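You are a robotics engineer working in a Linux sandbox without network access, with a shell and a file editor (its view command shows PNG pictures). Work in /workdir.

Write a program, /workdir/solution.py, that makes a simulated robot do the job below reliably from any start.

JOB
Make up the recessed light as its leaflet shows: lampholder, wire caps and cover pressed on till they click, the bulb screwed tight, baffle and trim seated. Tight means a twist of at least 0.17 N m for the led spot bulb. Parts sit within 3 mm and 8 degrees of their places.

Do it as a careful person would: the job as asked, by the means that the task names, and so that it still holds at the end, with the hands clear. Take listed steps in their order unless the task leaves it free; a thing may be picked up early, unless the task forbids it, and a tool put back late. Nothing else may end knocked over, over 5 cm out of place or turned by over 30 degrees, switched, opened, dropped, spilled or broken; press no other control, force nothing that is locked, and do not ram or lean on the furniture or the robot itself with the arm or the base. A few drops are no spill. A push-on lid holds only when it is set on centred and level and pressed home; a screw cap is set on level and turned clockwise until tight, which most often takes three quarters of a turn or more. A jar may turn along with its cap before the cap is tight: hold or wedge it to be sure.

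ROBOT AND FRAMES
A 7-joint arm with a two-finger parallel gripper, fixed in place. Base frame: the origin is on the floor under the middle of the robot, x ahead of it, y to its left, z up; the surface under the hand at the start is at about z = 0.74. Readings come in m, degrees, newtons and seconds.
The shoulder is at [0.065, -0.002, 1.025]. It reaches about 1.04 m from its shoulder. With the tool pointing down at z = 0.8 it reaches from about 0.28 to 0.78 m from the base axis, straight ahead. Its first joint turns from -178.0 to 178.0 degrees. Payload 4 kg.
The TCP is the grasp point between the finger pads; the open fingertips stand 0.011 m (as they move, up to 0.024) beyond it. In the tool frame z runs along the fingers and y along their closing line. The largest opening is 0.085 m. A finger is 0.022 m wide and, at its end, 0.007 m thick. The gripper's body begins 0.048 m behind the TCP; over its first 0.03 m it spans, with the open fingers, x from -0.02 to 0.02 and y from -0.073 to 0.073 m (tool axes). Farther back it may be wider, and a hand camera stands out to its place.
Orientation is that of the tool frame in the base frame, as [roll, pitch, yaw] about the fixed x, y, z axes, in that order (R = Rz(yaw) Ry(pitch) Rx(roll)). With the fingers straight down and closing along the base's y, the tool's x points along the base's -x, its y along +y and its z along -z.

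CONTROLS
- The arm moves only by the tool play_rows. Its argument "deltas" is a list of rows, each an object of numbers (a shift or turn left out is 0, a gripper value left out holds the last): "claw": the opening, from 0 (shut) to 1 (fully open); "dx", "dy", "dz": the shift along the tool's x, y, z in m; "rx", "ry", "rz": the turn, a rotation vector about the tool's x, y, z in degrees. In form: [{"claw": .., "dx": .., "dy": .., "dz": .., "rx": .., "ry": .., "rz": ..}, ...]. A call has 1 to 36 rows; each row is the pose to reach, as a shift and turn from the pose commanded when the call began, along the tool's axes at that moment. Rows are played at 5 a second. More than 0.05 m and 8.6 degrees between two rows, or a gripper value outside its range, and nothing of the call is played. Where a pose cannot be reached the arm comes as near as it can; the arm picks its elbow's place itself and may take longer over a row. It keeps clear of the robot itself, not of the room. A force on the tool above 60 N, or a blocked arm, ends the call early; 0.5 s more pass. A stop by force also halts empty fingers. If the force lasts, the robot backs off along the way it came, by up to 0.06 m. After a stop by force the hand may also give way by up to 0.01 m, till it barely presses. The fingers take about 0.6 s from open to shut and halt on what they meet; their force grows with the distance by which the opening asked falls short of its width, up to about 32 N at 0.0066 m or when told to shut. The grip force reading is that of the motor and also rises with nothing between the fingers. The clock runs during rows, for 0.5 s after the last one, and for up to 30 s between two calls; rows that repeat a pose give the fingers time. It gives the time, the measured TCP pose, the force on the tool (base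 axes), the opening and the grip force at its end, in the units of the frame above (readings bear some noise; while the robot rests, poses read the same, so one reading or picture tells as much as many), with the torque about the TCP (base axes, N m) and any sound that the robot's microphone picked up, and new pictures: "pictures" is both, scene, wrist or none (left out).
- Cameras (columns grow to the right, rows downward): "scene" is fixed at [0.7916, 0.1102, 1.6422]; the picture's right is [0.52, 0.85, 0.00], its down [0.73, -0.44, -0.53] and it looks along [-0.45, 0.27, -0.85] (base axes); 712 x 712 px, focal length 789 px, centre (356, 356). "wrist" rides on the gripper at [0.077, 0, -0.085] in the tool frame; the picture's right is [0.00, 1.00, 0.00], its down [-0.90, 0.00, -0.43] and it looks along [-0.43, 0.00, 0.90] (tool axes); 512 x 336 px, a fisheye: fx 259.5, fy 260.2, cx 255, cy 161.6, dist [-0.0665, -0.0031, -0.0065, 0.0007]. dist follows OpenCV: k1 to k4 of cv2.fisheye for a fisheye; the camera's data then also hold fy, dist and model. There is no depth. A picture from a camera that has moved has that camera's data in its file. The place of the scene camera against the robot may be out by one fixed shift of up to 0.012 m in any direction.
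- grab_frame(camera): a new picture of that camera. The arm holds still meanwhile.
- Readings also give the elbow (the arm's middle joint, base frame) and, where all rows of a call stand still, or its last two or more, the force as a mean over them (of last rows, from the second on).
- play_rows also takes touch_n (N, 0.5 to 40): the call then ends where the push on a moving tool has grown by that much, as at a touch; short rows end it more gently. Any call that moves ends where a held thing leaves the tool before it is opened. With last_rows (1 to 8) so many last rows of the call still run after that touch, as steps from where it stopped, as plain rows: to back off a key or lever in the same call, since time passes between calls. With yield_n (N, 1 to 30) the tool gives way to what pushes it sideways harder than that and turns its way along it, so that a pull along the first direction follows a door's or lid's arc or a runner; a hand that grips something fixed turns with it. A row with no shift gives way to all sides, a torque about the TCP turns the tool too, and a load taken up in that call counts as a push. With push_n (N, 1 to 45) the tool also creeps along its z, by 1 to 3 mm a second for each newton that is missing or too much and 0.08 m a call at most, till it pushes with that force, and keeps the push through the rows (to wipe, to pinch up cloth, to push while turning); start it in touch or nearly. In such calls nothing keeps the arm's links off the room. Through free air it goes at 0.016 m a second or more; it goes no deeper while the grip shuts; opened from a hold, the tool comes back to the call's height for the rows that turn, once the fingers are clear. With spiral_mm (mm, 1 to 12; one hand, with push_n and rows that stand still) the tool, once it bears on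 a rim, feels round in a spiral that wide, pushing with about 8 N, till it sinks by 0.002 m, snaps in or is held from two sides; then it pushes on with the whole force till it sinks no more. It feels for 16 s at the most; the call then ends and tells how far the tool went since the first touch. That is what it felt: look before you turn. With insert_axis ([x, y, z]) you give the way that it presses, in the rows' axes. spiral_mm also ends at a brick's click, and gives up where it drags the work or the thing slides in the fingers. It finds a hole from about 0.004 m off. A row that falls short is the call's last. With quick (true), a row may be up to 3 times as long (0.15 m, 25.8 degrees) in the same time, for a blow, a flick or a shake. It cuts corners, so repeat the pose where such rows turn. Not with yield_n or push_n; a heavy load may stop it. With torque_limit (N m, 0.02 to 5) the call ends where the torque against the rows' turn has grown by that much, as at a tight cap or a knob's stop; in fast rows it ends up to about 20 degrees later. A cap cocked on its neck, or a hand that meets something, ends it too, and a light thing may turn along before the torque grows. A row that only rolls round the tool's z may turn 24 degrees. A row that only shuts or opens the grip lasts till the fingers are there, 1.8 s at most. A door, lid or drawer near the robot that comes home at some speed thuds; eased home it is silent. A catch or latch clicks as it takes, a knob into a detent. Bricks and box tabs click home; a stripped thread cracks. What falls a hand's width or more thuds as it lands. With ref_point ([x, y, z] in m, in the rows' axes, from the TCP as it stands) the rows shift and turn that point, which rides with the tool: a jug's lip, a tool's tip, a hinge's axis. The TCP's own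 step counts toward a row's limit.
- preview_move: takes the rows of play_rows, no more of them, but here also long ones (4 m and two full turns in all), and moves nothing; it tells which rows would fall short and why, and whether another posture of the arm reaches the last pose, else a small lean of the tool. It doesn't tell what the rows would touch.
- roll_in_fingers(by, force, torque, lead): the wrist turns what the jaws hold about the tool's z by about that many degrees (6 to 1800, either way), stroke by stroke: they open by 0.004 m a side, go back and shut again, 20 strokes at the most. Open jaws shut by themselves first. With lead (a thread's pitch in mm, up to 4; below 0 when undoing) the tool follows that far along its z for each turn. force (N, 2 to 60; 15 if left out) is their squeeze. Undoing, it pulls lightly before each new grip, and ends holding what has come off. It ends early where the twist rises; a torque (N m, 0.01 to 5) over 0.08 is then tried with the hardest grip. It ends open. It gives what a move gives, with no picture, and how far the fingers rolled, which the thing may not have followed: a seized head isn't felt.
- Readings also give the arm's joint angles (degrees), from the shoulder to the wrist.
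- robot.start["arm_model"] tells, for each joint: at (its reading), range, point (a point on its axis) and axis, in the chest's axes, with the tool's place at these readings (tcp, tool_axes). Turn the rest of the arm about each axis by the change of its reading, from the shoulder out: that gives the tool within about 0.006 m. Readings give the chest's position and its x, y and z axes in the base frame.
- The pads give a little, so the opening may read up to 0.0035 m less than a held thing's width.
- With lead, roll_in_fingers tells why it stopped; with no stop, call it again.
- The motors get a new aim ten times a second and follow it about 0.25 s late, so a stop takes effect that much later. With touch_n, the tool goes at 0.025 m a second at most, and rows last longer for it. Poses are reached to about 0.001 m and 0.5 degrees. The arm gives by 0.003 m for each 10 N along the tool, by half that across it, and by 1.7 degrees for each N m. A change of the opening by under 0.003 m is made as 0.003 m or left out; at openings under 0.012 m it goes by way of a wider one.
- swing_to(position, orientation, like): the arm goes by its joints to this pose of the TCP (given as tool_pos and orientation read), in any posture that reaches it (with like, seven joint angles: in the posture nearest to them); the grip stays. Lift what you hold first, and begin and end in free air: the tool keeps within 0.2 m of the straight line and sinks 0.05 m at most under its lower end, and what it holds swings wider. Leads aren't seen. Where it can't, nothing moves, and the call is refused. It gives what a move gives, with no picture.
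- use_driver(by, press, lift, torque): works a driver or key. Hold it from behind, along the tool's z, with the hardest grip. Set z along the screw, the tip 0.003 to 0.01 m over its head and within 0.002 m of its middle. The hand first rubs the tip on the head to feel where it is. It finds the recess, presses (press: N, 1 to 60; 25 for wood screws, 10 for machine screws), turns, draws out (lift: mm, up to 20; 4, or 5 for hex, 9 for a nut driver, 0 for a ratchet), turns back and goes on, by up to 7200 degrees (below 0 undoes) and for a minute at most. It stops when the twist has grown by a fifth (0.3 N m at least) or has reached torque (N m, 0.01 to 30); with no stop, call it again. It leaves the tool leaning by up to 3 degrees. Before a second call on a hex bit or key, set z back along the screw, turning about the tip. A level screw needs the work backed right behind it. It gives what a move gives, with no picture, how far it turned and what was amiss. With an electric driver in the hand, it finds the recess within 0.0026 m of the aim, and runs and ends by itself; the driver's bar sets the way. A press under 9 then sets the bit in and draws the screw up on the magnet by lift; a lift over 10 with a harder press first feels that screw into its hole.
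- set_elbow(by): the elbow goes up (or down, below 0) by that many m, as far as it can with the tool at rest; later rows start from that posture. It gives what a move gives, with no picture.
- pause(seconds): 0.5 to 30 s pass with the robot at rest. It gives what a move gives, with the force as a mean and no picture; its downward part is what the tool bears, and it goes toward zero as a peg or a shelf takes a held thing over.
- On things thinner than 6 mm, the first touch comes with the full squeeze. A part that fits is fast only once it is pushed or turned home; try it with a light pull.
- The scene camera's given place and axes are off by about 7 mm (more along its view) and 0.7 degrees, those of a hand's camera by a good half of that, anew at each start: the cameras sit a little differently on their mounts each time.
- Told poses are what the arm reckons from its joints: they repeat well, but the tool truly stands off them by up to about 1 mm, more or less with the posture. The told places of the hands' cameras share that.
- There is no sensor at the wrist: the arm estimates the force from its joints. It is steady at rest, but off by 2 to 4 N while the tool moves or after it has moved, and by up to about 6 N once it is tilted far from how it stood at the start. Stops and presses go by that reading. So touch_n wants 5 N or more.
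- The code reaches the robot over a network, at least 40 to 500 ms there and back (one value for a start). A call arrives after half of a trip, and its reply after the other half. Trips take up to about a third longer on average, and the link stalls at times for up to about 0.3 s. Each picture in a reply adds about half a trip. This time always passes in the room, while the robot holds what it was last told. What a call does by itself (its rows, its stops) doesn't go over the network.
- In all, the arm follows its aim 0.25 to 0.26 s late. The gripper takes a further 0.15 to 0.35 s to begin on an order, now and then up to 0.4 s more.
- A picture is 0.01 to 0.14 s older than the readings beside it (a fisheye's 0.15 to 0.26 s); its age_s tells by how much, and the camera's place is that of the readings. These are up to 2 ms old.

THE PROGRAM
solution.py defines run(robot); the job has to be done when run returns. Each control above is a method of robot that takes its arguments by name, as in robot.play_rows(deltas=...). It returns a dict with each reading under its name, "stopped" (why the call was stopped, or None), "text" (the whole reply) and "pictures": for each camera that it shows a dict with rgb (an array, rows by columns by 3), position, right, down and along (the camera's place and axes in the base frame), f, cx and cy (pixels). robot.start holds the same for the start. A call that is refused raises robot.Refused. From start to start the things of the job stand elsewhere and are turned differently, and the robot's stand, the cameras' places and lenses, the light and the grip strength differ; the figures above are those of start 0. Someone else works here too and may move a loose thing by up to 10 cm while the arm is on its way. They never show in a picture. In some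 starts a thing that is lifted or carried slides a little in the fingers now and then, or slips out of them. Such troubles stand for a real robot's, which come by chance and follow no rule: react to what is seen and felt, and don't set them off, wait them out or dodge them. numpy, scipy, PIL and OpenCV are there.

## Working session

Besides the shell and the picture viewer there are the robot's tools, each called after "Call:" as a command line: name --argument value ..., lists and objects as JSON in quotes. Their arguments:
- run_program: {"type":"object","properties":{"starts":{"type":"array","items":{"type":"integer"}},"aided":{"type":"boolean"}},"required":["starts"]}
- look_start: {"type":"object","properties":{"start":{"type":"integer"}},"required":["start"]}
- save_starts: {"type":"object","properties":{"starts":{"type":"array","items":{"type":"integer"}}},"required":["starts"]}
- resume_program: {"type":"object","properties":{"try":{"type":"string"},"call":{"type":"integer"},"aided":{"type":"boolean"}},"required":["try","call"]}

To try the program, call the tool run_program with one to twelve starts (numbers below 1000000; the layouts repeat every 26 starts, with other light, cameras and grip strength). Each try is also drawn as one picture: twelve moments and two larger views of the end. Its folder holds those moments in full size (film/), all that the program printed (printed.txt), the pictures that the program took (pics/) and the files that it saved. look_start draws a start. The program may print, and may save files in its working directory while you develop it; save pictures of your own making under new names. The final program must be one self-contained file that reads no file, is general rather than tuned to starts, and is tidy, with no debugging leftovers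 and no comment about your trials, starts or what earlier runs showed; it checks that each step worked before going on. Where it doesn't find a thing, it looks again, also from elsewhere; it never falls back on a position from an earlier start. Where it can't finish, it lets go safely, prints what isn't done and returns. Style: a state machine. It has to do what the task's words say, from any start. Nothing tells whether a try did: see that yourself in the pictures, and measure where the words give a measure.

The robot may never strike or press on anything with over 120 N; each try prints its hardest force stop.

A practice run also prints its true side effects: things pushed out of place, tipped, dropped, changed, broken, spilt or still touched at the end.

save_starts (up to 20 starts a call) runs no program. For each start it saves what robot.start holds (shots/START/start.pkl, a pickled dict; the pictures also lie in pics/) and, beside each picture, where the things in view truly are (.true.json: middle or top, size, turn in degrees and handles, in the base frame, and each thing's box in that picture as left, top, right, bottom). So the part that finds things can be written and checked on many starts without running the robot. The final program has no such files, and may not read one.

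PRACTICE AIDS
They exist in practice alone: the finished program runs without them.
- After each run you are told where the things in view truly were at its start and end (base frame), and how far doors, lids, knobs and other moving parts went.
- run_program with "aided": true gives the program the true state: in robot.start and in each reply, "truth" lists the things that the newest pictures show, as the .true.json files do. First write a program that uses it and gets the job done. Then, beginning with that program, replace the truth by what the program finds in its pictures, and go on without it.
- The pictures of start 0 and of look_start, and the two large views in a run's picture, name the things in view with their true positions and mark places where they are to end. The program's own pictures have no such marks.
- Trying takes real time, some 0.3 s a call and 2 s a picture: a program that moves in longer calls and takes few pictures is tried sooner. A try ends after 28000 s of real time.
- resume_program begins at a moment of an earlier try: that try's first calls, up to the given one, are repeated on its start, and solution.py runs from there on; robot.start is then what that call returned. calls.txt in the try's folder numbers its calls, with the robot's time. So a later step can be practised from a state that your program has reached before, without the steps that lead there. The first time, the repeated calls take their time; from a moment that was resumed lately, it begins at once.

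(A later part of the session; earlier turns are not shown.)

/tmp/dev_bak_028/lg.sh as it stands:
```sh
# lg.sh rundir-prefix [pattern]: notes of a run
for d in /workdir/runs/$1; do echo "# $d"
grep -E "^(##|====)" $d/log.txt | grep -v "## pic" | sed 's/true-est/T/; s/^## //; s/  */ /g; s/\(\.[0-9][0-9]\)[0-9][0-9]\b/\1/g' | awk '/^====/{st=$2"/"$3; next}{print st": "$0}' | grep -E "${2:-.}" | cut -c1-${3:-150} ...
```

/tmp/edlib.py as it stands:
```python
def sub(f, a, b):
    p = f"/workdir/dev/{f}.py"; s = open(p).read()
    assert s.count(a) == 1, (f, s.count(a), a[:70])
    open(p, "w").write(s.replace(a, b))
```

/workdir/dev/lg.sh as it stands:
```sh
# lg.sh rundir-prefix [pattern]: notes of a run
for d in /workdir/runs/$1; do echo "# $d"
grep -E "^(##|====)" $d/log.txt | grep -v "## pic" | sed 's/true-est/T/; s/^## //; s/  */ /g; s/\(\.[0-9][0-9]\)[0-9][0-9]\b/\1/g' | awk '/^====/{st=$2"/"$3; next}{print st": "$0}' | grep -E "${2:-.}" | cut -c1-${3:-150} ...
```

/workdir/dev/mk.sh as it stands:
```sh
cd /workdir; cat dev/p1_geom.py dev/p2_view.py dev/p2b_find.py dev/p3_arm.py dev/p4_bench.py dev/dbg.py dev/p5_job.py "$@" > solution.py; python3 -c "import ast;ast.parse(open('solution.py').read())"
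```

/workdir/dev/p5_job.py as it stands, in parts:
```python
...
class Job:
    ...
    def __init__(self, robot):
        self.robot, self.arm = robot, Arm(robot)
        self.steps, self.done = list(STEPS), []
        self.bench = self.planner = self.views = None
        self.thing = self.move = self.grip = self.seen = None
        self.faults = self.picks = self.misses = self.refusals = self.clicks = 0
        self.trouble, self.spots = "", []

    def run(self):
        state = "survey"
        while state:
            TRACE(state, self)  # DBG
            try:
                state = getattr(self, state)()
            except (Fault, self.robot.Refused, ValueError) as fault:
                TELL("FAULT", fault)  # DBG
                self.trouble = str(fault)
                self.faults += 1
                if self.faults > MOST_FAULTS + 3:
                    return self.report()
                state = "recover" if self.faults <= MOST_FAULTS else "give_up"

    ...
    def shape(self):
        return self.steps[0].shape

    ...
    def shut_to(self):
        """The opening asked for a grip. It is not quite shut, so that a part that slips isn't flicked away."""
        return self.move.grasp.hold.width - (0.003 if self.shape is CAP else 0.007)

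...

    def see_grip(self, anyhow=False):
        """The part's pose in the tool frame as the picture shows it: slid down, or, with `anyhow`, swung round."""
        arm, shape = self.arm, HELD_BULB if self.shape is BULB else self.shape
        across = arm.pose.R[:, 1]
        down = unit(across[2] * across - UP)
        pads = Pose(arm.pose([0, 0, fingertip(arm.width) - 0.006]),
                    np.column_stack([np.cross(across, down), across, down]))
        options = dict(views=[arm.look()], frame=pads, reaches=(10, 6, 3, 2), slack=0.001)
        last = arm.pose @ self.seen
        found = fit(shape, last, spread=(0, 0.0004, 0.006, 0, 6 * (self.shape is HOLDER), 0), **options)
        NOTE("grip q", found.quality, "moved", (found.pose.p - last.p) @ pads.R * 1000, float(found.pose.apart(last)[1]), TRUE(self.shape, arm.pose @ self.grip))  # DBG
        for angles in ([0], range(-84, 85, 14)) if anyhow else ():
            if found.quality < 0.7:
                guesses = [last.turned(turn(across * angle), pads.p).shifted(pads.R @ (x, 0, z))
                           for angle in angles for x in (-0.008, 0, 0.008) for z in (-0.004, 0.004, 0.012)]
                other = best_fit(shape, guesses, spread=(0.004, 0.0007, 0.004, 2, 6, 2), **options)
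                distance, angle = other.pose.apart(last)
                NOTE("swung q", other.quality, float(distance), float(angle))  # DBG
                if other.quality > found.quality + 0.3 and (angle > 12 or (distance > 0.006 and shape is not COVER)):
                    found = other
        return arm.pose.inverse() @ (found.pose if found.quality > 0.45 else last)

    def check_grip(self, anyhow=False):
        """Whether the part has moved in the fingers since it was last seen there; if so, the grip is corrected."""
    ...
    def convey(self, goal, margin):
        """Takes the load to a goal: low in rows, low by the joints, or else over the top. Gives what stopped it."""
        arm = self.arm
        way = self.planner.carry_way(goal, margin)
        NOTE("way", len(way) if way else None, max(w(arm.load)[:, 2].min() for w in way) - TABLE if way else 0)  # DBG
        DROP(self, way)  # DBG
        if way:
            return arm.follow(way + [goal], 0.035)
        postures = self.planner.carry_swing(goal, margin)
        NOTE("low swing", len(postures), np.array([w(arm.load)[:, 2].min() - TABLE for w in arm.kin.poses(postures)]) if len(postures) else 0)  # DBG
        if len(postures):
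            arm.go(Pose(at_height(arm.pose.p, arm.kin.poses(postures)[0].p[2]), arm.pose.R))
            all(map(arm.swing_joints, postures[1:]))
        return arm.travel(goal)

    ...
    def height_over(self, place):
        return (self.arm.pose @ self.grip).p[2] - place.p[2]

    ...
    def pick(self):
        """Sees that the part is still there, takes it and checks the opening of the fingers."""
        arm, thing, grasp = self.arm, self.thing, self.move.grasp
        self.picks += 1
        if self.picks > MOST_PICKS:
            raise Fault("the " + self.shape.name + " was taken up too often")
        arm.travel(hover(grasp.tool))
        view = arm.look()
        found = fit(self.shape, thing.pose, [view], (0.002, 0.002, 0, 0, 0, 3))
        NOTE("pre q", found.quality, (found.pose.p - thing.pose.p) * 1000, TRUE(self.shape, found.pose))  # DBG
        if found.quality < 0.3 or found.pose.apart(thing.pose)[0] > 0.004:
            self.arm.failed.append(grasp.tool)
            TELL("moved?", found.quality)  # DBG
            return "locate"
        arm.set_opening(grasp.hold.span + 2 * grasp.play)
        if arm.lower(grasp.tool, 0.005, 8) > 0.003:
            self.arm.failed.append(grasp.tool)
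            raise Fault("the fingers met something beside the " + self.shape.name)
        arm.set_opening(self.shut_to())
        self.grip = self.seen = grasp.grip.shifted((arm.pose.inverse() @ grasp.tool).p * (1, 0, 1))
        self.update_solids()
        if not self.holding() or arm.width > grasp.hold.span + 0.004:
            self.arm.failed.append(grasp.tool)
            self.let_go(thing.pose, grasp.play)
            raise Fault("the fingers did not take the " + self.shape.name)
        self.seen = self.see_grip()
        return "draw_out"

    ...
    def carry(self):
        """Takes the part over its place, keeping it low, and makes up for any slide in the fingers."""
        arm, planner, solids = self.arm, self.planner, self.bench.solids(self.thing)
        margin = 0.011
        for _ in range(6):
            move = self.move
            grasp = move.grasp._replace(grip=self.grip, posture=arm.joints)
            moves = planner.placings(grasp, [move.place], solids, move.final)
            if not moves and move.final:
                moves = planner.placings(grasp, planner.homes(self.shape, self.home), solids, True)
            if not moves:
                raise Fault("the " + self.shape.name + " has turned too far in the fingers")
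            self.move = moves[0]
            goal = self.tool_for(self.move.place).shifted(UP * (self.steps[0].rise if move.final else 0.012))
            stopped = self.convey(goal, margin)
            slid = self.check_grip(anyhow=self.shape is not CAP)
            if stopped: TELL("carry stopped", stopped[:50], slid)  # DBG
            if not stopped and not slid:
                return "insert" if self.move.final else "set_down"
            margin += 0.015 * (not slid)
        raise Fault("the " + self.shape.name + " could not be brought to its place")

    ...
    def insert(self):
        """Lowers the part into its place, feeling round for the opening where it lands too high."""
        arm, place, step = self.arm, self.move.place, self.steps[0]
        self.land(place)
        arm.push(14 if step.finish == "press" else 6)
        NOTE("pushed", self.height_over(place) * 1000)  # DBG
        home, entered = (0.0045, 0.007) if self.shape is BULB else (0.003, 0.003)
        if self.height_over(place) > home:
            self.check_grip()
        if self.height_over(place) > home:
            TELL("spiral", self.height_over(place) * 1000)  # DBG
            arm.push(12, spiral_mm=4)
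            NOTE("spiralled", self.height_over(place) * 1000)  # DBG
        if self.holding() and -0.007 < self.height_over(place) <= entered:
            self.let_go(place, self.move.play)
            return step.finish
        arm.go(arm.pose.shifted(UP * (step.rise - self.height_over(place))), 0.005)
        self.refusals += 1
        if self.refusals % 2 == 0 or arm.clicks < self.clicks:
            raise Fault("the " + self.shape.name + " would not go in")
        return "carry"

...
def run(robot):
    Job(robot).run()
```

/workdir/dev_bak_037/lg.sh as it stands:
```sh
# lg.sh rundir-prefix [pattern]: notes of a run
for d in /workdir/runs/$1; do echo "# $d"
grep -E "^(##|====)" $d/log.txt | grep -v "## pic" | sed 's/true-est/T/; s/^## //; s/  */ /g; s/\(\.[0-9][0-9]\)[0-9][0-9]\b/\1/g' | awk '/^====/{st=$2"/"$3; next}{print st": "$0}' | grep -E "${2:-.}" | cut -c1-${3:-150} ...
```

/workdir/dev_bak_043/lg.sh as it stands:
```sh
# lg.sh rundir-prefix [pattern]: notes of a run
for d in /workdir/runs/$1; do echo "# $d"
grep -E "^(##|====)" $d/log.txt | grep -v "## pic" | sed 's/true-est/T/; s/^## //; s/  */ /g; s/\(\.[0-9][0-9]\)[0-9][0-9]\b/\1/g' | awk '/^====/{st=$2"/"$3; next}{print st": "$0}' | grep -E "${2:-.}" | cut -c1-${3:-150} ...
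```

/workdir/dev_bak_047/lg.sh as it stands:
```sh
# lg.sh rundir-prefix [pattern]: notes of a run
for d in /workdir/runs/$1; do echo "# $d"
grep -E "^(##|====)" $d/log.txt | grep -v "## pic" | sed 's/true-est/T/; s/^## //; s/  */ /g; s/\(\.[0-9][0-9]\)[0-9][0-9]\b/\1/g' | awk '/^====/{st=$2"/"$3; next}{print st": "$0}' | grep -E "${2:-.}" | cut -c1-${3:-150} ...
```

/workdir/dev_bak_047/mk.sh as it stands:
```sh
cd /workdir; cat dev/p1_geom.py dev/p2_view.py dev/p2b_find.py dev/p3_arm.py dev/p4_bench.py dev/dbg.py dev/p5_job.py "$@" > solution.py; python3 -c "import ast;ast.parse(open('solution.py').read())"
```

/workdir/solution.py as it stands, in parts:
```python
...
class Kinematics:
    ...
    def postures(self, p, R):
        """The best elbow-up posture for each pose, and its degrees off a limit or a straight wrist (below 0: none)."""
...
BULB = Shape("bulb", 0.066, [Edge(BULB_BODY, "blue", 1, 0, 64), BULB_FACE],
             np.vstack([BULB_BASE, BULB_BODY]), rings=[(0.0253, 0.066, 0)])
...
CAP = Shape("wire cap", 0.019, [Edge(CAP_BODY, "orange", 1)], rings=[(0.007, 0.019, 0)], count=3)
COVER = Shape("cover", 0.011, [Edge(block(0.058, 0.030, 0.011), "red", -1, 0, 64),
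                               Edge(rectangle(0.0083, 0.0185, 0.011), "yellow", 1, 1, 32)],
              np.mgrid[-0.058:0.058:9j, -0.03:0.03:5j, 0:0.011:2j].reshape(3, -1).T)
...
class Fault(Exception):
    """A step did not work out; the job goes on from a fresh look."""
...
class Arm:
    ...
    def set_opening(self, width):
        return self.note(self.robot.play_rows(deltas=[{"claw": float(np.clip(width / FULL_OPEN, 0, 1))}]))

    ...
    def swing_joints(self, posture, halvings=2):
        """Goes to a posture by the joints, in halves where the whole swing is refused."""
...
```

View /tmp/m.png

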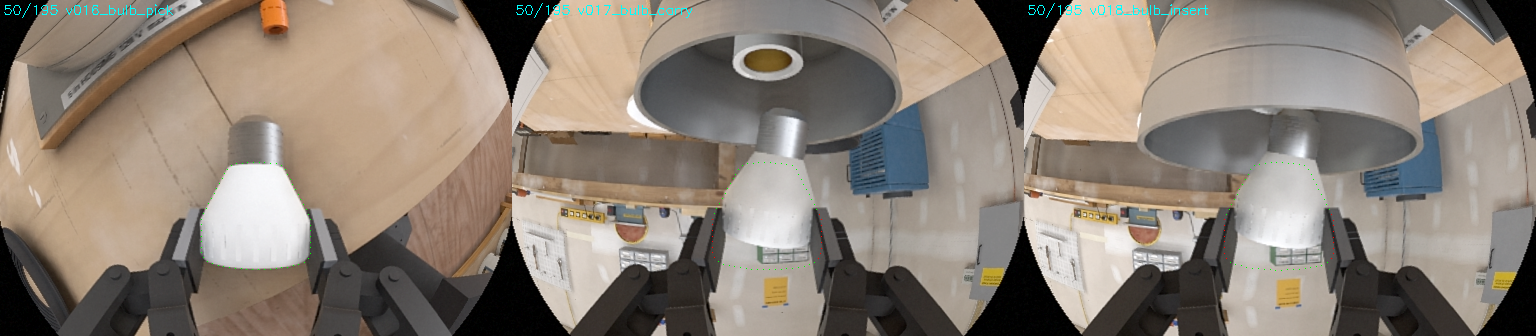

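```bash
cd /workdir && sh dev/lg.sh "044_start164" "^bulb" 170 | head -40;  sh dev/lg.sh "048_start184" "^cover" 170 | head -30
```

```text
# /workdir/runs/044_start164
bulb/measure: located [0.29 0.35 0.75] 0.98 T [ 0.8 -0.1 -1. ] tilt 74/74.0 dyaw -180
bulb/measure: measured 0.96 0.98 sense T [ 1. -0.7 -1. ] tilt 74/74.0 dyaw 180
bulb/plan: move True 17.20 9.00 tool [0.27 0.406 0.77] [ 0.054 -0.165 -0.98] w 0.05 0.00 0.00 to [0.33 0.53 0.789 ] [0. 0. 1.]
bulb/pick: pre q 0.98 [ 0.54 -0.08 0. ] T [ 0.3 -0.6 -1. ] tilt 74/74.0 dyaw -180
bulb/pick: grip q 0.70 moved [-0.33 -0.21 2.77] 1.94 T [ 0.9 -1.6 -1.2] tilt 74/74.3 dyaw -179
bulb/carry: way 22 0.10
bulb/carry: !! FAULT test drop at [-0.062 -0.062 0.136]
bulb/examine: !! examined 0.97 [-0.03 -0.21 0.02] T [ 0.6 1.5 -0.7] tilt 74/74.5 dyaw -122
bulb/measure: located [0.12 0.39 0.75] 0.97 T [ 0.6 1.5 -0.7] tilt 74/74.5 dyaw -122
bulb/measure: measured 0.82 0.81 sense T [ 0.3 0. -0.7] tilt 74/74.5 dyaw -123
bulb/plan: move True 6.62 1.52 tool [0.18 0.41 0.77] [-0.62 -0.19 -0.75] w 0.05 0.00 0.00 to [0.33 0.53 0.789 ] [0. 0. 1.]
bulb/pick: pre q 1.00 [1.391 0.24 0. ] T [-1.1 0.1 -0.7] tilt 74/74.5 dyaw -122
bulb/pick: grip q 0.67 moved [ 0.09 -0.40 1.34 ] 0.56 T [ 0.3 0. -0.7] tilt 74/74.5 dyaw -122
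bulb/carry: way 16 0.10
bulb/carry: grip q 0.32 moved [ 0.68 0.059 -4.766 ] 0.78 T [13.8 7.2 -6.6] tilt 18/0.4 dyaw 47
bulb/carry: swung q 0.64 0.00 13.58
bulb/carry: swung q 0.64 0.00 13.58
bulb/carry: slid 7.7 mm 13.6 deg T [ 1.2 0.9 -1.6] tilt 18/13.6 dyaw 47
bulb/carry: way 9 0.09
bulb/carry: grip q 0.63 moved [-1.65 0.00 -0.82] 1.81 T [ 2.4 1.5 -1.2] tilt 5/0.3 dyaw 45
bulb/carry: swung q 0.66 0.00 2.75
bulb/carry: swung q 0.66 0.00 2.75
bulb/carry: slid 1.8 mm 1.8 deg T [ 1.9 1.2 -2. ] tilt 5/1.9 dyaw 45
bulb/carry: way 2 0.09
bulb/carry: grip q 0.57 moved [-2.41 0.19 0.27] 2.68 T [ 1.3 1.1 -1.4] tilt 6/0.3 dyaw 45
bulb/carry: swung q 0.60 0.00 5.08
bulb/carry: swung q 0.60 0.00 5.08
bulb/carry: slid 2.4 mm 2.7 deg T [ 0.6 0.5 -1. ] tilt 6/2.9 dyaw 45
bulb/carry: way 3 0.09
bulb/carry: grip q 0.58 moved [ 0.80 -0.14 0.31] 0.86 T [ 1.4 0.4 -1.4] tilt 10/0.5 dyaw 46
bulb/carry: swung q 0.64 0.00 3.05
bulb/carry: swung q 0.66 0.00 13.98
bulb/insert: !! FAULT a move was stopped: stopped in row 11: the held thing left the tool; the commanded pose is now the measured one
bulb/recover: grip q 0.70 moved [ 6.18 0.73 -5.14] 6.52 T [-0.2 0.5 3.3] tilt 0/0.2 dyaw 48
bulb/recover: slid 8.1 mm 6.5 deg T [ 2.2 1.1 -1.8] tilt 0/6.7 dyaw 48
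bulb/carry: way 20 0.10
bulb/carry: grip q 0.58 moved [-0.97 -0.10 6.00] 1.92 T [-0.3 0.3 -4.5] tilt 70/73.9 dyaw -109
bulb/carry: swung q 0.66 0.01 8.07
bulb/carry: swung q 0.67 0.01 8.50
# /workdir/runs/048_start184
cover/measure: located [0.455 0.36 0.74 ] 0.97 no truth
cover/measure: measured 0.85 0.85 sense [0.711, 0.711] no truth
cover/plan: move True 28.90 19.35 tool [0.44 0.33 0.76] [ 0.04 0.16 -0.98] w 0.06 0.00 0.00 to [0.423 0.45 0.79] [0. 0. 1.]
cover/pick: pre q 0.96 [ 0.56 -0.27 0. ] no truth
cover/pick: grip q 0.80 moved [ 0. 0.12 -0.88] 0.00 no truth
cover/carry: way 10 0.07
cover/carry: grip q 0.13 moved [ 0. -0.76 -5.77] 0.00 no truth
cover/carry: swung q 0.63 0.02 37.68
cover/carry: swung q 0.74 0.02 41.31
cover/carry: slid 24.3 mm 37.7 deg no truth
cover/carry: !! carry stopped stopped in row 14: the arm was blocked; the comman True
cover/carry: way None 0
cover/carry: grip q 0.55 moved [-0. 0.19 1.18] 0.00 no truth
cover/carry: swung q 0.72 0.00 7.23
cover/carry: swung q 0.72 0.00 7.23
cover/insert: landed 2.79
cover/insert: pushed 2.66
cover/press: proud 1.30 0
cover/press: pressed 20 1
```

```bash
cd /workdir && cp -r dev dev_bak_050 && cat > /tmp/e1.py <<'E'
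import sys; sys.path.insert(0,'/tmp')
from edlib import sub
f='dev/p5_job.py'
sub(f,"self.thing = self.move = self.grip = self.seen = None","self.thing = self.move = self.grip = self.seen = self.taken_at = None")
sub(f,'''    def see_grip(self, anyhow=False):''','''    def askew(self):
        """Whether the opening has changed since the part was taken, so that its sides can't lie flat on the pads."""
        return abs(self.arm.width - self.taken_at) > 0.0025

    def see_grip(self, anyhow=False):''')
sub(f,'''                if other.quality > found.quality + 0.3 and (angle > 12 or (distance > 0.006 and shape is not COVER)):
''','''                differs = angle > 12 or (distance > 0.006 and shape is not COVER)
                if differs and other.quality > found.quality + (0.1 if self.askew() else 0.3):
''')
sub(f,'''        arm.set_opening(self.shut_to())
        self.grip =''','''        self.taken_at = arm.set_opening(self.shut_to())["grip_width"]
        self.grip =''')
sub(f,'''            stopped = self.convey(goal, margin)
            slid = self.check_grip(anyhow=self.shape is not CAP)
''','''            stopped = self.convey(goal, margin + 0.012 * self.askew())
            slid = self.check_grip(anyhow=self.shape is not CAP)
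            if move.final and self.askew():
                raise Fault("the " + self.shape.name + " sits askew in the fingers")
''')
sub(f,'''            all(map(arm.swing_joints, postures[1:]))
''','''            for posture in postures[1:]:
                if not arm.swing_joints(posture):
                    break
''')
sub(f,'''        home, entered = (0.0045, 0.007) if self.shape is BULB else (0.003, 0.003)
        if self.height_over(place) > home:
            self.check_grip()
        if self.height_over(place) > home:
''','''        sunk, entered = (0.0045, 0.007) if self.shape is BULB else (0.003, 0.003)
        if self.height_over(place) > sunk:
            self.check_grip()
        if self.height_over(place) > sunk:
''')
sub(f,'''    def run(self):
        state = "survey"''','''    def run(self):
        """Goes from state to state. A fault, a refused call or a fit without a solution leads to `recover`."""
        state = "survey"''')
E
cat /tmp/edlib.py; python3 /tmp/e1.py && sh dev/mk.sh && grep -n "askew" solution.py
```

```text
def sub(f, a, b):
    p = f"/workdir/dev/{f}.py"; s = open(p).read()
    assert s.count(a) == 1, (f, s.count(a), a[:70])
    open(p, "w").write(s.replace(a, b))Traceback (most recent call last):
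  File "/tmp/e1.py", line 4, in <module>
    sub(f,"self.thing = self.move = self.grip = self.seen = None","self.thing = self.move = self.grip = self.seen = self.taken_at = None")
    ~~~^^^^^^^^^^^^^^^^^^^^^^^^^^^^^^^^^^^^^^^^^^^^^^^^^^^^^^^^^^^^^^^^^^^^^^^^^^^^^^^^^^^^^^^^^^^^^^^^^^^^^^^^^^^^^^^^^^^^^^^^^^^^^^^^^^^
  File "/tmp/edlib.py", line 2, in sub
    p = f"/workdir/dev/{f}.py"; s = open(p).read()
                                    ~~~~^^^
FileNotFoundError: [Errno 2] No such file or directory: '/workdir/dev/dev/p5_job.py.py'
```

```bash
cd /workdir && sed -i "s#f='dev/p5_job.py'#f='p5_job'#" /tmp/e1.py && python3 /tmp/e1.py && sh dev/mk.sh && grep -n "askew" solution.py && cat dev/p2_view.py | head -320
```

```text
719:    """A ring that lies askew in the can's mouth, or stands on its edge and leans on the can."""
1376:        """Ways to pinch a part across however it lies, askew, shallow or off centre if need be."""
1729:    def askew(self):
1752:                if differs and other.quality > found.quality + (0.1 if self.askew() else 0.3):
2032:            stopped = self.convey(goal, margin + 0.012 * self.askew())
2034:            if move.final and self.askew():
2035:                raise Fault("the " + self.shape.name + " sits askew in the fingers")


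# ---------------------------------------------------------------- the hand

CAMERA_AT = np.array([0.077, 0.0, -0.085])
CAMERA_LEAN = 25.5
FULL_OPEN = 0.085


def fingertip(width):
    """How far the fingertips stand beyond the TCP at an opening."""
    return float(np.interp(width, [0.0, 0.02, 0.038, 0.05, 0.06, 0.07, 0.085],
                           [0.024, 0.0245, 0.0238, 0.0225, 0.0205, 0.0175, 0.011]))


def hand_boxes(width):
    """The gripper as boxes in the tool frame: (low corner, high corner) each."""
    half, tip = width / 2, fingertip(width)
    outer = np.interp(width, [0.0, 0.05, 0.085], [0.063, 0.069, 0.075])
    middle = (half + 0.027 + outer) / 2
    finger = [((-0.011, half, tip - 0.038), (0.011, half + 0.007, tip)),
              ((-0.008, half + 0.007, tip - 0.042), (0.008, half + 0.013, tip - 0.007)),
              ((-0.016, half, tip - 0.055), (0.016, half + 0.027, tip - 0.040)),
              ((-0.020, max(half - 0.015, 0), tip - 0.072), (0.020, middle + 0.004, tip - 0.055)),
              ((-0.020, 0.0, -0.098), (0.020, outer, tip - 0.072))]
    mirrored = [((lo[0], -hi[1], lo[2]), (hi[0], -lo[1], hi[2])) for lo, hi in finger]
    body = [((-0.038, -0.038, -0.27), (0.038, 0.038, -0.103)),
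            ((-0.057, -0.018, -0.125), (-0.03, 0.018, -0.083)),
            ((0.064, -0.014, -0.122), (0.099, 0.014, -0.088)),
            ((0.03, -0.047, -0.172), (0.082, 0.047, -0.14))]
    return np.array(finger + mirrored + body)


# ---------------------------------------------------------------- pictures

class View:
    """One picture of the hand camera. `mount` is the turn and shift that corrects its told pose."""

    def __init__(self, picture, tool, width, mount):
        self.rgb = picture["rgb"].astype(np.float32)
        u, _, vt = np.linalg.svd(np.column_stack([picture[k] for k in ("right", "down", "along")]))
        self.told = Pose(np.array(picture["position"]), u @ vt)
        self.focal = np.array([picture["f"], picture["fy"]])
        self.centre = np.array([picture["cx"], picture["cy"]])
        self.dist = np.array(picture["dist"])
        self.tool, self.width = tool, width
        self.remount(mount)
        self.table = self.table_colour()
        red, green, blue = cv2.split(self.rgb / self.table)
        self.channels = {"red": red, "blue": blue, "light": (red + green + blue) / 3, "warm": red - blue,
                         "orange": red - (green + blue) / 2, "yellow": green - blue}

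    def remount(self, mount):
        self.eye = self.told @ Pose(mount[3:], turn(mount[:3]))

    def table_colour(self):
        """The bare wood's colour in this picture, which all colours are compared with."""
        pixels = np.mgrid[4:self.rgb.shape[1]:6, 4:self.rgb.shape[0]:6].reshape(2, -1).T
        colours = self.rgb[pixels[:, 1], pixels[:, 0]] + 1
        red, green, blue = colours.T
        wood = (red > 1.08 * blue) & (red < 2.1 * blue) & (red < 1.45 * green) & (red > 80)
        if wood.sum() < 50:
            return np.array([190, 160, 130], np.float32)
        wood &= green >= np.percentile(green[wood], 40)
        return np.median(colours[wood], axis=0)

    def bend(self, theta):
        return theta * np.polyval([*self.dist[::-1], 1.0], theta ** 2)

    def project(self, points):
        c = (points - self.eye.p) @ self.eye.R
        r = np.maximum(np.hypot(c[..., 0], c[..., 1]), 1e-9)
        theta = np.minimum(np.arctan2(r, c[..., 2]), 1.3)
        return c[..., :2] * (self.bend(theta) / r)[..., None] * self.focal + self.centre

    def sample(self, channel, pixels):
        pixels = pixels.astype(np.float32)
        flat = pixels.reshape(-1, pixels.shape[-2], 2)
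        values = cv2.remap(self.channels[channel], flat, None, cv2.INTER_LINEAR, borderMode=cv2.BORDER_REPLICATE)
        return values.reshape(pixels.shape[:-1])

    def read(self, channel, points):
        return self.sample(channel, self.project(points))

    def shows(self, points, slack=0.003):
        """Which points lie in the picture with no part of the gripper in front of them."""
        pixels = self.project(points)
        height, width = self.rgb.shape[:2]
        seen = ((pixels[..., 1] > 3) & (pixels[..., 1] < height - 12)
                & (np.linalg.norm(pixels - self.centre, axis=-1) < width / 2 - 10))
        into_tool = self.tool.inverse()
        eye = into_tool(self.eye.p).astype(np.float32)
        ray = (into_tool(points[seen]) - eye + 1e-9).astype(np.float32)
        free = np.ones(len(ray), bool)
        for low, high in hand_boxes(self.width)[:10].astype(np.float32):
            a, b = (low - slack - eye) / ray, (high + slack - eye) / ray
            enter, leave = np.minimum(a, b).max(1), np.maximum(a, b).min(1)
            free &= (enter > leave) | (enter > 1)
        seen[seen] = free
        return seen


def viewpoint(target, distance, yaw, pitch=0.0, aim=12.0):
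    """The tool pose that shows a target at a distance, `aim` degrees above the picture's middle."""
    R = tool_down(yaw, pitch)
    a = np.radians(CAMERA_LEAN - aim)
    return Pose(target - R @ (CAMERA_AT + distance * np.array([-np.sin(a), 0, np.cos(a)])), R)


# ---------------------------------------------------------------- shapes and their fit to pictures

def circle(radius, z, n=48):
    return radius * heading(np.arange(n) * 360 / n) + z * UP


def lathe(*profile):
    return np.vstack([circle(radius, z) for radius, z in profile])


def rectangle(hx, hy, z, x=0.0):
    return np.array([[x - hx, -hy, z], [x + hx, -hy, z], [x + hx, hy, z], [x - hx, hy, z]])


def block(hx, hy, height):
    return np.vstack([rectangle(hx, hy, 0), rectangle(hx, hy, height)])


# The outline of the convex hull of `points`. `inside` is +1 where the channel is higher inside it, 0 if either.
# An edge with `facing` is flat and shows from that side of the shape (+1: its top) only.
# Where it runs into the outline of the points `joins`, it is left out.
Edge = namedtuple("Edge", "points channel inside facing samples joins", defaults=(0, 48, None))


class Shape:
    """A thing's edges, with the origin in the middle of the end that goes down.

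    `rings` is what a round thing puts in the way when upright: (radius, top, wall or 0) each."""

    def __init__(self, name, height, edges, hull=None, rings=(), count=1):
        self.name, self.height, self.edges, self.rings, self.count = name, height, edges, rings, count
        self.hull = edges[0].points if hull is None else hull
        self.middle = UP * height / 2
        self.radius = np.linalg.norm(self.hull[:, :2], axis=1).max()


def outline(edge, eye):
    """Evenly spread points of an edge as seen from the eye, and a step along the edge at each."""
    along = unit(edge.points.mean(0) - eye)
    if edge.facing and along[2] * edge.facing > -0.15:
        return None
    across = unit(np.cross(along, np.eye(3)[np.argmin(np.abs(along))]))
    plane = np.column_stack([across, np.cross(along, across)])

    def flatten(points):
        return ((points - eye) @ plane / np.maximum((points - eye) @ along, 1e-3)[:, None]).astype(np.float32)

    flat = flatten(edge.points)
    order = cv2.convexHull(flat, returnPoints=False)[:, 0]
    order = np.r_[order, order[0]]
    length = np.r_[0, np.cumsum(np.linalg.norm(np.diff(flat[order], axis=0), axis=1))]
    at = (np.arange(edge.samples) + 0.5) / edge.samples * length[-1]
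    points, ahead = (np.column_stack([np.interp(s, length, c) for c in edge.points[order].T])
                     for s in (at, at + length[-1] * 1e-3))
    if edge.joins is not None:
        other = cv2.convexHull(flatten(edge.joins))
        free = np.array([cv2.pointPolygonTest(other, tuple(p), True) < -0.004 for p in flatten(points)])
        points, ahead = points[free], ahead[free]
    return (points, ahead - points) if len(points) > 3 else None


Match = namedtuple("Match", "view points pixels normals found")


def match_edges(shape, pose, view, reach, slack):
    """For each visible point on the shape's edges, the best picture edge within `reach` pixels."""
    parts = []
    steps = np.arange(-reach - 2, reach + 2.01, 0.5)
    for edge in shape.edges:
        seen = outline(edge, pose.inverse()(view.eye.p))
        if seen is None:
            continue
        points, step = seen
        pixels = view.project(pose(points))
        tangent = unit(view.project(pose(points + step)) - pixels)
        normals = tangent[:, ::-1] * (1, -1)
        normals *= np.sign((normals * (pixels - view.project(pose(edge.points.mean(0))))).sum(1))[:, None]
        grid = pixels[:, None] + steps[:, None] * normals[:, None]
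        profile = np.mean([view.sample(edge.channel, grid + k * tangent[:, None]) for k in (-1, 0, 1)], axis=0)
        light = view.sample("light", grid).mean(1, keepdims=True)
        slope = -2 * gaussian_filter1d(profile, 1.4, axis=1, order=1) / (light + 0.15)
        slope = slope * edge.inside if edge.inside else np.abs(slope)
        best = 4 + np.argmax((slope * (1 - 0.4 * (steps / reach) ** 2))[:, 4:-4], axis=1)
        rows = np.arange(len(best))
        for _ in range(2):
            best += np.argmax([slope[rows, best + k] for k in (-1, 0, 1)], axis=0) - 1
        before, peak, after = (slope[rows, best + k] for k in (-1, 0, 1))
        offset = steps[best] + 0.25 * np.clip((before - after) / np.minimum(before - 2 * peak + after, -1e-9), -1, 1)
        found = (peak > 0.025) & (peak >= before) & (peak >= after)
        keep = view.shows(pose(points), slack)
        parts.append([a[keep] for a in (points, pixels + offset[:, None] * normals, normals, found)])
    return Match(view, *(np.concatenate(column) for column in zip(*parts))) if parts else None


def misses(matches, pose):
    """How many pixels each matched picture edge lies off the shape's edge."""
    return np.concatenate([((m.view.project(pose(m.points)) - m.pixels) * m.normals).sum(1) for m in matches])


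def solve(residuals, x, weights, scale):
    """A few robust Gauss-Newton steps, with a pull of the unknowns (in units of their spread) to zero."""
    for _ in range(2):
        r = residuals(x)
        J = np.column_stack([(residuals(x + 1e-3 * e) - r) / 1e-3 for e in np.eye(len(x))])
        for _ in range(3):
            w = weights / (1 + (r / scale) ** 2)
            dx = -np.linalg.solve(J.T @ (J * w[:, None]) + np.eye(len(x)), J.T @ (w * r) + x)
            x, r = x + dx, r + J @ dx
    return x


ON_TABLE = (0.05, 0.05, 0, 0, 0, 60)
LEANING = (0.02, 0.02, 0.01, 15, 15, 15)
Fit = namedtuple("Fit", "pose quality")


def fit(shape, guess, views, spread=ON_TABLE, frame=None, reaches=(6, 3, 2), slack=0.003):
    """Moves a shape onto its edges in the views. `spread`: how far it may shift and turn in `frame`.

    The quality is the share of its visible edge that the pictures bear out."""
    spread = np.array(spread, float)
    pivot, axes = level(guess(shape.middle)) if frame is None else frame
    if shape.rings:
        spread[3:] *= np.abs(guess.axis @ axes) < 0.9
    free = spread > 0

    def moved(x):
        change = np.zeros(6)
        change[free] = x * spread[free]
        return guess.turned(turn(axes @ change[3:]), pivot).shifted(axes @ change[:3])

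    x = np.zeros(free.sum())
    for reach in reaches:
        matches = [m for m in (match_edges(shape, moved(x), view, reach, slack) for view in views) if m]
        found = np.concatenate([m.found for m in matches] + [np.zeros(0, bool)])
        if found.sum() < 10:
            return Fit(guess, 0.0)
        x = solve(lambda x: misses(matches, moved(x)), x, found * 1.0, max(0.6, reach / 4))
    tolerance = 0.8 + 0.1 / np.linalg.norm(views[0].eye.p - pivot)
    borne_out = found & (np.abs(misses(matches, moved(x))) < tolerance)
    return Fit(moved(x), borne_out.sum() / max(len(found), 0.5 * sum(e.samples for e in shape.edges)))


def fit_with_mount(shape, guess, views):
    """Fits a fixed, level shape to several views together with the camera's place on the hand."""
    spread = np.array([0.6, 0.6, 0.6, 0.005, 0.005, 0.005, 0.05, 0.05, 20])

    def moved(x):
        change = x * spread
        for view in views:
            view.remount(change[:6])
        return guess.turned(turn(UP * change[8]), guess.p).shifted([change[6], change[7], 0])

    x = np.zeros(9)
    for reach in (16, 12, 8, 5, 3, 2, 2):
        matches = [m for m in (match_edges(shape, moved(x), view, reach, 0.003) for view in views) if m]
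        found = np.concatenate([m.found for m in matches])
        x = solve(lambda x: misses(matches, moved(x)), x, found * 0.5, max(0.6, reach / 4))
    quality = np.mean(found & (np.abs(misses(matches, moved(x))) < 1.0))
    return Fit(moved(x), quality), (x * spread)[:6]


# ---------------------------------------------------------------- the things of the job (m)

# The housing's frame: on the table under the can's middle, x toward the splice box.
PLATE_TOP, CAN_FLOOR, SEAT_TOP, CAN_TOP, CAN_BORE = 0.019, 0.022, 0.0305, 0.090, 0.063
BOX_AT, BOX_TOP, BOX_HX, BOX_HY = 0.118, 0.063, 0.025, 0.053
WIRE_PITCH, WIRE_TIP = 0.0328, 0.051

HOUSING = Shape("housing", 0.0, [Edge(circle(CAN_BORE, CAN_TOP, 120), "light", -1, 1, 96),
                                 Edge(rectangle(BOX_HX, BOX_HY, BOX_TOP, BOX_AT), "light", -1, 1, 80),
                                 Edge(circle(0.0236, SEAT_TOP), "light", 1, 1, 32)])
STAND = Shape("stand", 0.020, [Edge(block(0.028, 0.028, 0.020), "yellow", 1),
                               Edge(circle(0.0138, 0.020), "red", -1, 1)])
HOLDER = Shape("lampholder", 0.038, [Edge(lathe((0.019, 0), (0.019, 0.038)), "blue", 1),
                                     Edge(circle(0.0134, 0.038), "blue", -1, 1)], rings=[(0.019, 0.038, 0)])
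BULB_RISE = 16
BULB_BASE = lathe((0.011, 0), (0.013, 0.002), (0.013, 0.023))
BULB_BODY = lathe((0.013, 0.023), (0.0253, 0.047), (0.0253, 0.064), (0.024, 0.066))
BULB_FACE = Edge(circle(0.021, 0.066), "yellow", 1, 1, 32)
BULB = Shape("bulb", 0.066, [Edge(BULB_BODY, "blue", 1, 0, 64), BULB_FACE],
             np.vstack([BULB_BASE, BULB_BODY]), rings=[(0.0253, 0.066, 0)])
HELD_BULB = Shape("bulb", 0.066, [Edge(BULB_BODY, "light", 0, 0, 64, BULB_BASE),
                                  Edge(BULB_BASE, "light", 0, 0, 40, BULB_BODY), BULB_FACE], rings=BULB.rings)
CAP_BODY = lathe((0.0064, 0), (0.007, 0.0008), (0.007, 0.0175), (0.006, 0.019))
CAP = Shape("wire cap", 0.019, [Edge(CAP_BODY, "orange", 1)], rings=[(0.007, 0.019, 0)], count=3)
COVER = Shape("cover", 0.011, [Edge(block(0.058, 0.030, 0.011), "red", -1, 0, 64),
                               Edge(rectangle(0.0083, 0.0185, 0.011), "yellow", 1, 1, 32)],
              np.mgrid[-0.058:0.058:9j, -0.03:0.03:5j, 0:0.011:2j].reshape(3, -1).T)
BAFFLE_BODY = lathe((0.035, 0), (0.067, 0.0215), (0.067, 0.0235), (0.063, 0.037))
BAFFLE = Shape("baffle", 0.037, [Edge(BAFFLE_BODY, "red", -1, 0, 72), Edge(circle(0.0333, 0.001), "red", 1, 1)],
               rings=[(0.067, 0.024, 0.008), (0.063, 0.037, 0.004), (0.06, 0.014, 0.027)])
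TRIM = Shape("trim", 0.018, [Edge(lathe((0.0753, 0.0075), (0.0753, 0.0175)), "blue", 1, 0, 72),
                             Edge(circle(0.0524, 0.018), "blue", -1, 1, 56)],
             lathe((0.058, 0), (0.075, 0.0075), (0.075, 0.018)), rings=[(0.075, 0.018, 0.0225)])
# The leaflet's frame: on the table under the middle of its front edge, y toward its back.
LEAFLET_SLOPE = 0.5
LEAFLET = Shape("leaflet", 0.265, [], np.array([[x, z * LEAFLET_SLOPE, z] for x in (-0.21, 0.21) for z in (0, 0.265)]))
```

```bash
cd /workdir && cat dev/p2b_find.py
```

```text
# ---------------------------------------------------------------- finding things in one picture

class Plan:
    """A picture redrawn as seen from straight above, true to scale at one height over a floor."""

    STEP = 0.002

    def __init__(self, view, height, floor=TABLE):
        eye, z = view.eye.p, floor + height
        half = np.clip(1.1 * (eye[2] - z), 0.1, 0.42)
        span = np.arange(-half, half, self.STEP)
        x, y = np.meshgrid(eye[0] + span, eye[1] + span)
        self.view, self.floor, self.points = view, floor, np.stack([x, y, 0 * x + z], axis=-1)
        self.pixels = view.project(self.points)
        coarse = view.shows(self.points[::3, ::3]).astype(np.uint8)
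        self.seen = cv2.resize(coarse, x.shape, interpolation=cv2.INTER_NEAREST) > 0

    def channel(self, name):
        return self.view.sample(name, self.pixels)

    def offsets(self, radius):
        span = np.arange(-int(radius / self.STEP) - 2, int(radius / self.STEP) + 3) * self.STEP
        return np.meshgrid(span, span)

    def mean(self, image, inner, outer):
        """The mean of an image over a ring round each point."""
        r = np.hypot(*self.offsets(outer))
        ring = (r >= inner) & (r <= outer)
        return cv2.filter2D((image * self.seen).astype(np.float32), -1, ring / ring.sum())

    def round_edge(self, name, radius, inside):
        """The share of a circle round each point that is an edge, with the channel higher or lower inside."""
        image = cv2.GaussianBlur(np.log(self.channel(name) + 0.1), (0, 0), 0.8)
        gy, gx = np.gradient(image)
        weight = self.seen / (np.hypot(gx, gy) + 0.02)
        dx, dy = self.offsets(radius)
        r = np.maximum(np.hypot(dx, dy), 1e-6)
        ring = np.exp(-0.5 * ((r - radius) / self.STEP) ** 2)
        ring *= -inside / ring.sum() / r
        return sum(cv2.filter2D((g * weight).astype(np.float32), -1, ring * d) for g, d in ((gx, dx), (gy, dy)))

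    def peaks(self, score, least, count, apart=0.02):
        score, found = np.where(self.seen, score, 0), []
        while len(found) < count and score.max() > least:
            point = self.points.reshape(-1, 3)[np.argmax(score)]
            found.append(at_height(point, self.floor))
            score[np.linalg.norm(self.points - point, axis=-1) < apart] = 0
        return found


def best_fit(shape, guesses, views, quick=(6,), keep=3, **options):
    """The best of several guesses: each is tried quickly, the best few fully."""
    if len(guesses) > keep:
        tried = [fit(shape, guess, views, **{**options, "reaches": quick}) for guess in guesses]
        guesses = [f.pose for f in sorted(tried, key=lambda f: -f.quality)[:keep]]
    return max((fit(shape, guess, views, **options) for guess in guesses), key=lambda f: f.quality)


def resting(shape, spot, R):
    """A part in an attitude, with its middle over a spot and its lowest point at the spot's height."""
    pose = Pose(spot - R @ shape.middle, R)
    return pose.shifted(UP * (spot[2] - pose(shape.hull)[:, 2].min()))


def lying(shape, spot, yaw, rise=0.0):
    """A part on its side at a spot, its top end toward yaw and raised by `rise` degrees."""
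    return resting(shape, spot, turn(UP * yaw) @ turn([0, 90 - rise, 0]))


def reversed_ends(shape, pose):
    return pose.turned(turn(pose.R[:, 1] * 180), pose(shape.middle))


def median_of(view, channel, points):
    seen = view.shows(points, 0.0)
    return float(np.median(view.read(channel, points)[seen])) if seen.any() else np.nan


def find_housing(view):
    plan = Plan(view, CAN_TOP)
    dark = plan.channel("red") < 0.62
    score = plan.round_edge("light", CAN_BORE, -1) * plan.mean(dark, 0, 0.055) * plan.mean(dark, 0, 0.02)
    fits = []
    for centre in plan.peaks(score, 0.15, 2):
        guesses = [level(centre, yaw) for yaw in range(0, 360, 4)]
        box = rectangle(0.8 * BOX_HX, 0.9 * BOX_HY, BOX_TOP, BOX_AT)
        box = np.vstack([box, (box + box.mean(0)) / 2])
        light = [view.read("red", g(box)).mean() + 1 - view.shows(g(box)).mean() for g in guesses]
        fits.append(best_fit(HOUSING, [guesses[k] for k in np.argsort(light)[:8]], [view]))
    return fits


def find_stand(view, floor):
    plan = Plan(view, STAND.height, floor)
    score = plan.round_edge("red", 0.0138, -1) * plan.mean(plan.channel("yellow") > 0.06, 0.016, 0.027)
    fits = [best_fit(STAND, [level(p, yaw) for yaw in range(0, 90, 15)], [view]) for p in plan.peaks(score, 0.25, 2)]
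    return [f for f in fits if median_of(view, "red", f.pose(circle(0.008, STAND.height))) < 0.65]


def find_trim(view, floor):
    plan = Plan(view, TRIM.height, floor)
    score = plan.round_edge("blue", 0.075, 1) + plan.round_edge("blue", 0.0525, -1)
    fits = [fit(TRIM, level(p), [view]) for p in plan.peaks(score, 0.5, 2)]
    return [f for f in fits if median_of(view, "blue", f.pose(circle(0.064, TRIM.height))) > 1.05]


def find_baffle(view, floor):
    plan = Plan(view, 0.015, floor)
    light = plan.channel("red")
    score = plan.mean(light < 0.4, 0.04, 0.062) * plan.mean(light > 0.45, 0, 0.022)
    return [fit(BAFFLE, level(p), [view], reaches=(12, 6, 3, 2)) for p in plan.peaks(score, 0.4, 1)]


def white_blobs(view, floor, inner, outer):
    plan = Plan(view, outer / 1.5, floor)
    white = (plan.channel("blue") > 1.12) & (plan.channel("warm") < -0.15)
    return plan.peaks(plan.mean(white, 0, inner) - plan.mean(white, outer, outer + 0.012), 0.35, 3, 0.035)


def find_holder(view, floor):
    plan = Plan(view, HOLDER.height, floor)
    score = plan.round_edge("blue", 0.019, 1) + plan.round_edge("blue", 0.0134, -1)
    fits = [fit(HOLDER, level(p), [view]) for p in plan.peaks(score, 0.5, 3)]
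    fits = [f for f in fits if median_of(view, "blue", f.pose(circle(0.0165, HOLDER.height))) > 1.05]
    if not any(f.quality > 0.85 for f in fits):
        for p in white_blobs(view, floor, 0.015, 0.029):
            guesses = [lying(HOLDER, p, yaw) for yaw in range(0, 360, 30)] + [reversed_ends(HOLDER, level(p))]
            fits.append(best_fit(HOLDER, guesses, [view]))
    return fits


def find_bulb(view, floor):
    fits = []
    for p in white_blobs(view, floor, 0.02, 0.036):
        guesses = [lying(BULB, p - 0.008 * heading(yaw), yaw, BULB_RISE) for yaw in range(0, 360, 20)]
        fits.append(best_fit(BULB, guesses + [reversed_ends(BULB, level(p))], [view], reaches=(10, 6, 3, 2)))
    return fits


def orangeness(view, middle, radius=0.003, share=50):
    """How deep an orange a circle round a place shows, in all but `share` percent of it at the most."""
    points = middle + circle(radius, 0)
    return np.percentile(view.read("orange", points) / (view.read("red", points) + 0.01), share)


def cap_coloured(view, pose):
    """Whether a place is deep orange and most of what lies round it is not."""
    middle = pose(CAP.middle)
    return orangeness(view, middle) > 0.44 and orangeness(view, middle, 0.019, 62) < 0.25


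def find_caps(view, floor):
    plan = Plan(view, 0.008, floor)
    red = plan.channel("red")
    orange = (plan.channel("orange") > 0.4 * red) & (plan.channel("yellow") < 0.48 * red) & (red > 0.4)
    score = plan.mean(orange, 0, 0.007) - 2 * plan.mean(orange, 0.017, 0.026)
    fits = [best_fit(CAP, [lying(CAP, p, yaw) for yaw in (0, 45, 90, 135)] + [level(p)], [view], reaches=(4, 2, 2))
            for p in plan.peaks(score, 0.4, 6, 0.014)]
    return [f for f in fits if cap_coloured(view, f.pose)]


def cap_sense(view, pose):
    """Above 0 where the picture shows the cap's closed end at the pose's top, below 0 where at its bottom.

    A dark groove runs round the cap nearer its closed end, and the open end has a dark hole."""
    eye = pose.inverse()(view.eye.p) - CAP.middle
    end_on, sense = unit(eye)[2], 0.0
    if abs(end_on) < 0.8:
        along = np.arange(0.002, 0.0171, 0.00025)
        side = 0.007 * heading(bearing(eye) + np.linspace(-50, 50, 30))
        light = view.read("red", pose(side[:, None] + along[:, None] * UP)).mean(0)
        dip = (np.roll(light, 8) + np.roll(light, -8)) / 2 / light - 1
        sense += dip[np.abs(along - 0.0125) < 0.0011].max() - dip[np.abs(along - 0.0065) < 0.0011].max()
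    if abs(end_on) > 0.5:
        face = np.vstack([circle(r, CAP.height * (end_on > 0), 16) for r in (0.001, 0.002, 0.003, 0.004)])
        light = view.read("red", pose(face))
        spot = 1 - np.percentile(light, 5) / np.percentile(light, 80)
        sense -= np.sign(end_on) * np.clip(spot - 0.17, -0.08, 0.15)
    return sense


def holder_sense(view, pose):
    """Above 0 where the picture shows the lampholder's bore at the pose's top, below 0 where at its bottom."""
    end_on = unit(pose.inverse()(view.eye.p) - HOLDER.middle)[2]
    if abs(end_on) < 0.5:
        return 0.0
    inner, rim = (np.median(view.read("blue", pose(circle(r, HOLDER.height * (end_on > 0))))) for r in (0.0105, 0.016))
    return np.sign(end_on) * np.clip(0.85 - inner / rim, -0.1, 0.3)


def cover_sense(view, pose):
    """Above 0 where the picture shows the cover's yellow label at the pose's top, below 0 where at its bottom."""
    end_on = unit(pose.inverse()(view.eye.p) - COVER.middle)[2]
    label = pose(np.mgrid[-0.008:0.008:5j, -0.018:0.018:9j, 0:1].reshape(3, -1).T + UP * COVER.height * (end_on > 0))
    return np.sign(end_on) * (np.mean(view.read("yellow", label) > 0.3) - 0.2) * view.shows(label).mean()


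SENSES = {CAP: cap_sense, HOLDER: holder_sense, COVER: cover_sense}


def find_cover(view, floor):
    plan = Plan(view, COVER.height, floor)
    score = plan.mean(plan.channel("yellow") > 0.4, 0, 0.016) * plan.mean(plan.channel("warm") < -0.03, 0.021, 0.029)
    fits = [best_fit(COVER, [level(p, yaw) for yaw in range(0, 180, 12)], [view]) for p in plan.peaks(score, 0.12, 2)]
    if not any(f.quality > 0.7 for f in fits):
        dark = plan.channel("red") < 0.75
        for p in plan.peaks(plan.mean(dark, 0, 0.05) - 1.5 * plan.mean(dark, 0.068, 0.08), 0.3, 2, 0.05):
            found = best_fit(COVER, [reversed_ends(COVER, level(p, yaw)) for yaw in range(0, 180, 15)], [view], (10, 6))
            if found.quality > 0.8 and view.read("red", found.pose(0.8 * COVER.hull)).max() < 0.8:
                fits.append(found)
    return fits


FINDERS = {STAND: find_stand, HOLDER: find_holder, BULB: find_bulb, CAP: find_caps,
           COVER: find_cover, BAFFLE: find_baffle, TRIM: find_trim}


def tinted(shape, view, points):
    """Which points show the colour of a white, black or orange part."""
    if shape is BAFFLE:
        return view.read("red", points) < 0.28
    if shape is CAP:
        red = view.read("red", points)
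        return (view.read("orange", points) > 0.4 * red) & (view.read("yellow", points) < 0.48 * red)
    face = (view.read("yellow", points) > 0.2) & (view.read("light", points) > 1.05) & (shape is BULB)
    return face | ((view.read("blue", points) > 0.95) & (view.read("warm", points) < -0.12))


def blob_guesses(shape, views, spot):
    """A small part, turned every way, at the places round a spot where several views show its colour."""
    step = shape.radius / 4
    span, heights = np.arange(-0.14, 0.14, step), np.arange(TABLE, TABLE + 0.13, step)
    cells = np.stack(np.meshgrid(spot[0] + span, spot[1] + span, heights), axis=-1)
    votes = np.mean([tinted(shape, view, cells.reshape(-1, len(heights), 3)) for view in views], axis=0)
    score = gaussian_filter((votes ** 3).reshape(cells.shape[:3]), 2.0, mode="constant")
    core = shape.edges[0].points.mean(0)
    turns = [turn(heading(side) * tilt) for tilt in range(30, 180, 30) for side in range(0, 360, 30)]
    for _ in range(shape.count + 1):
        centre = cells.reshape(-1, 3)[np.argmax(score)]
        yield from (Pose(centre - R @ core, R) for R in turns if score.max() > 0.3)
        score[np.linalg.norm(cells - centre, axis=-1) < 2.2 * shape.radius] = 0


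def leaning_guesses(shape, housing, home):
    """A ring that lies askew in the can's mouth, or stands on its edge and leans on the can."""
    for side, tilt in product(range(0, 360, 30), (10, 20, 30, 42)):
        yield home.turned(turn(heading(side) * tilt), home(shape.middle) + UP * 0.055).shifted(UP * 0.0002 * tilt)
    for out, height, tilt in ((0.083, 0.067, 64), (0.092, 0.065, 60), (0.073, 0.08, 56)):
        for side, twist in product(range(0, 360, 10), (-14, 0, 14)):
            R = turn(heading(side + twist + 90) * tilt)
            yield Pose(housing.p + out * heading(side) + height * UP - R @ shape.middle, R)


def find_anywhere(shape, views, spot, home, housing, taken):
    """A part that may lean or lie on top of other things, from several views; it is at none of the `taken` places."""
    guesses = [home, home.shifted(UP * 0.01)] + [found.pose for height in np.arange(0, 0.11, 0.02)
                                                 for found in FINDERS[shape](views[0], TABLE + height)]
    guesses += [pose.turned(turn(heading(side) * 22), pose(shape.middle))
                for pose in guesses for side in range(0, 360, 60)]
    if shape in (BAFFLE, TRIM):
        guesses += leaning_guesses(shape, housing, home)
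    elif shape is not COVER:
        guesses += blob_guesses(shape, views, spot)
    outer = shape.edges[0].points
    inner = 0.85 * outer + 0.15 * outer.mean(0)

    def rated(guess, reaches):
        pose, quality = fit(shape, guess, views, LEANING, reaches=reaches)
        if shape is not COVER:
            quality *= min(1.0, 1.5 * np.mean([tinted(shape, view, pose(inner)) for view in views]))
        middle = pose(shape.middle)
        rays = [unit(view.eye.p - middle) for view in views if view.shows(middle[None])[0]]
        if len(rays) < 2 or pose(shape.hull)[:, 2].min() < TABLE - 0.006:
            return Fit(pose, 0.0)
        return Fit(pose, quality * all(np.linalg.norm(np.cross(p - middle, rays), axis=1).max() > 0.012 for p in taken))

    tried = sorted((rated(guess, (20, 12, 6)) for guess in guesses), key=lambda found: -found.quality)
    return max((rated(found.pose, (8, 5, 3, 2)) for found in tried[:12]), key=lambda found: found.quality)


def find_leaflet(views, housing):
    """The leaflet's pose: where its lower part is grey paper and the strip round it is wood."""
    xs, zs = np.linspace(-0.195, 0.195, 9), (0.012, 0.03, 0.06)
    paper = np.array([[x, 0.008 * LEAFLET_SLOPE, 0.008] for x in xs]
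                     + [[x, z * LEAFLET_SLOPE, z] for x in (-0.2, 0.2) for z in zs])
    wood = np.array([[x, -0.008, 0] for x in xs] + [[x, z * LEAFLET_SLOPE, z] for x in (-0.225, 0.225) for z in zs])
    x, y = np.meshgrid(np.arange(-0.3, 0.35, 0.01), np.arange(0.12, 0.4, 0.007))
    shifts = np.stack([x, y, 0 * x], axis=-1).reshape(-1, 1, 3)
    best = (-np.inf, None)
    for yaw in range(-21, 22, 3):
        score = 0
        for points, sign in ((paper, -1), (wood, 1)):
            world = housing(shifts + level([0, 0, 0], yaw)(points))
            for view in views:
                pixels = view.project(world)
                warmth = view.sample("warm", pixels) / (view.sample("light", pixels) + 0.1)
                inside = (pixels[..., 1] > 0) & (pixels[..., 1] < view.centre[1] + 30)
                score = score + sign * (np.clip(warmth + 0.16, -0.1, 0.1) * inside).sum(1)
        if score.max() > best[0]:
            best = (score.max(), housing @ level(shifts[np.argmax(score), 0], yaw))
    return best[1]
```

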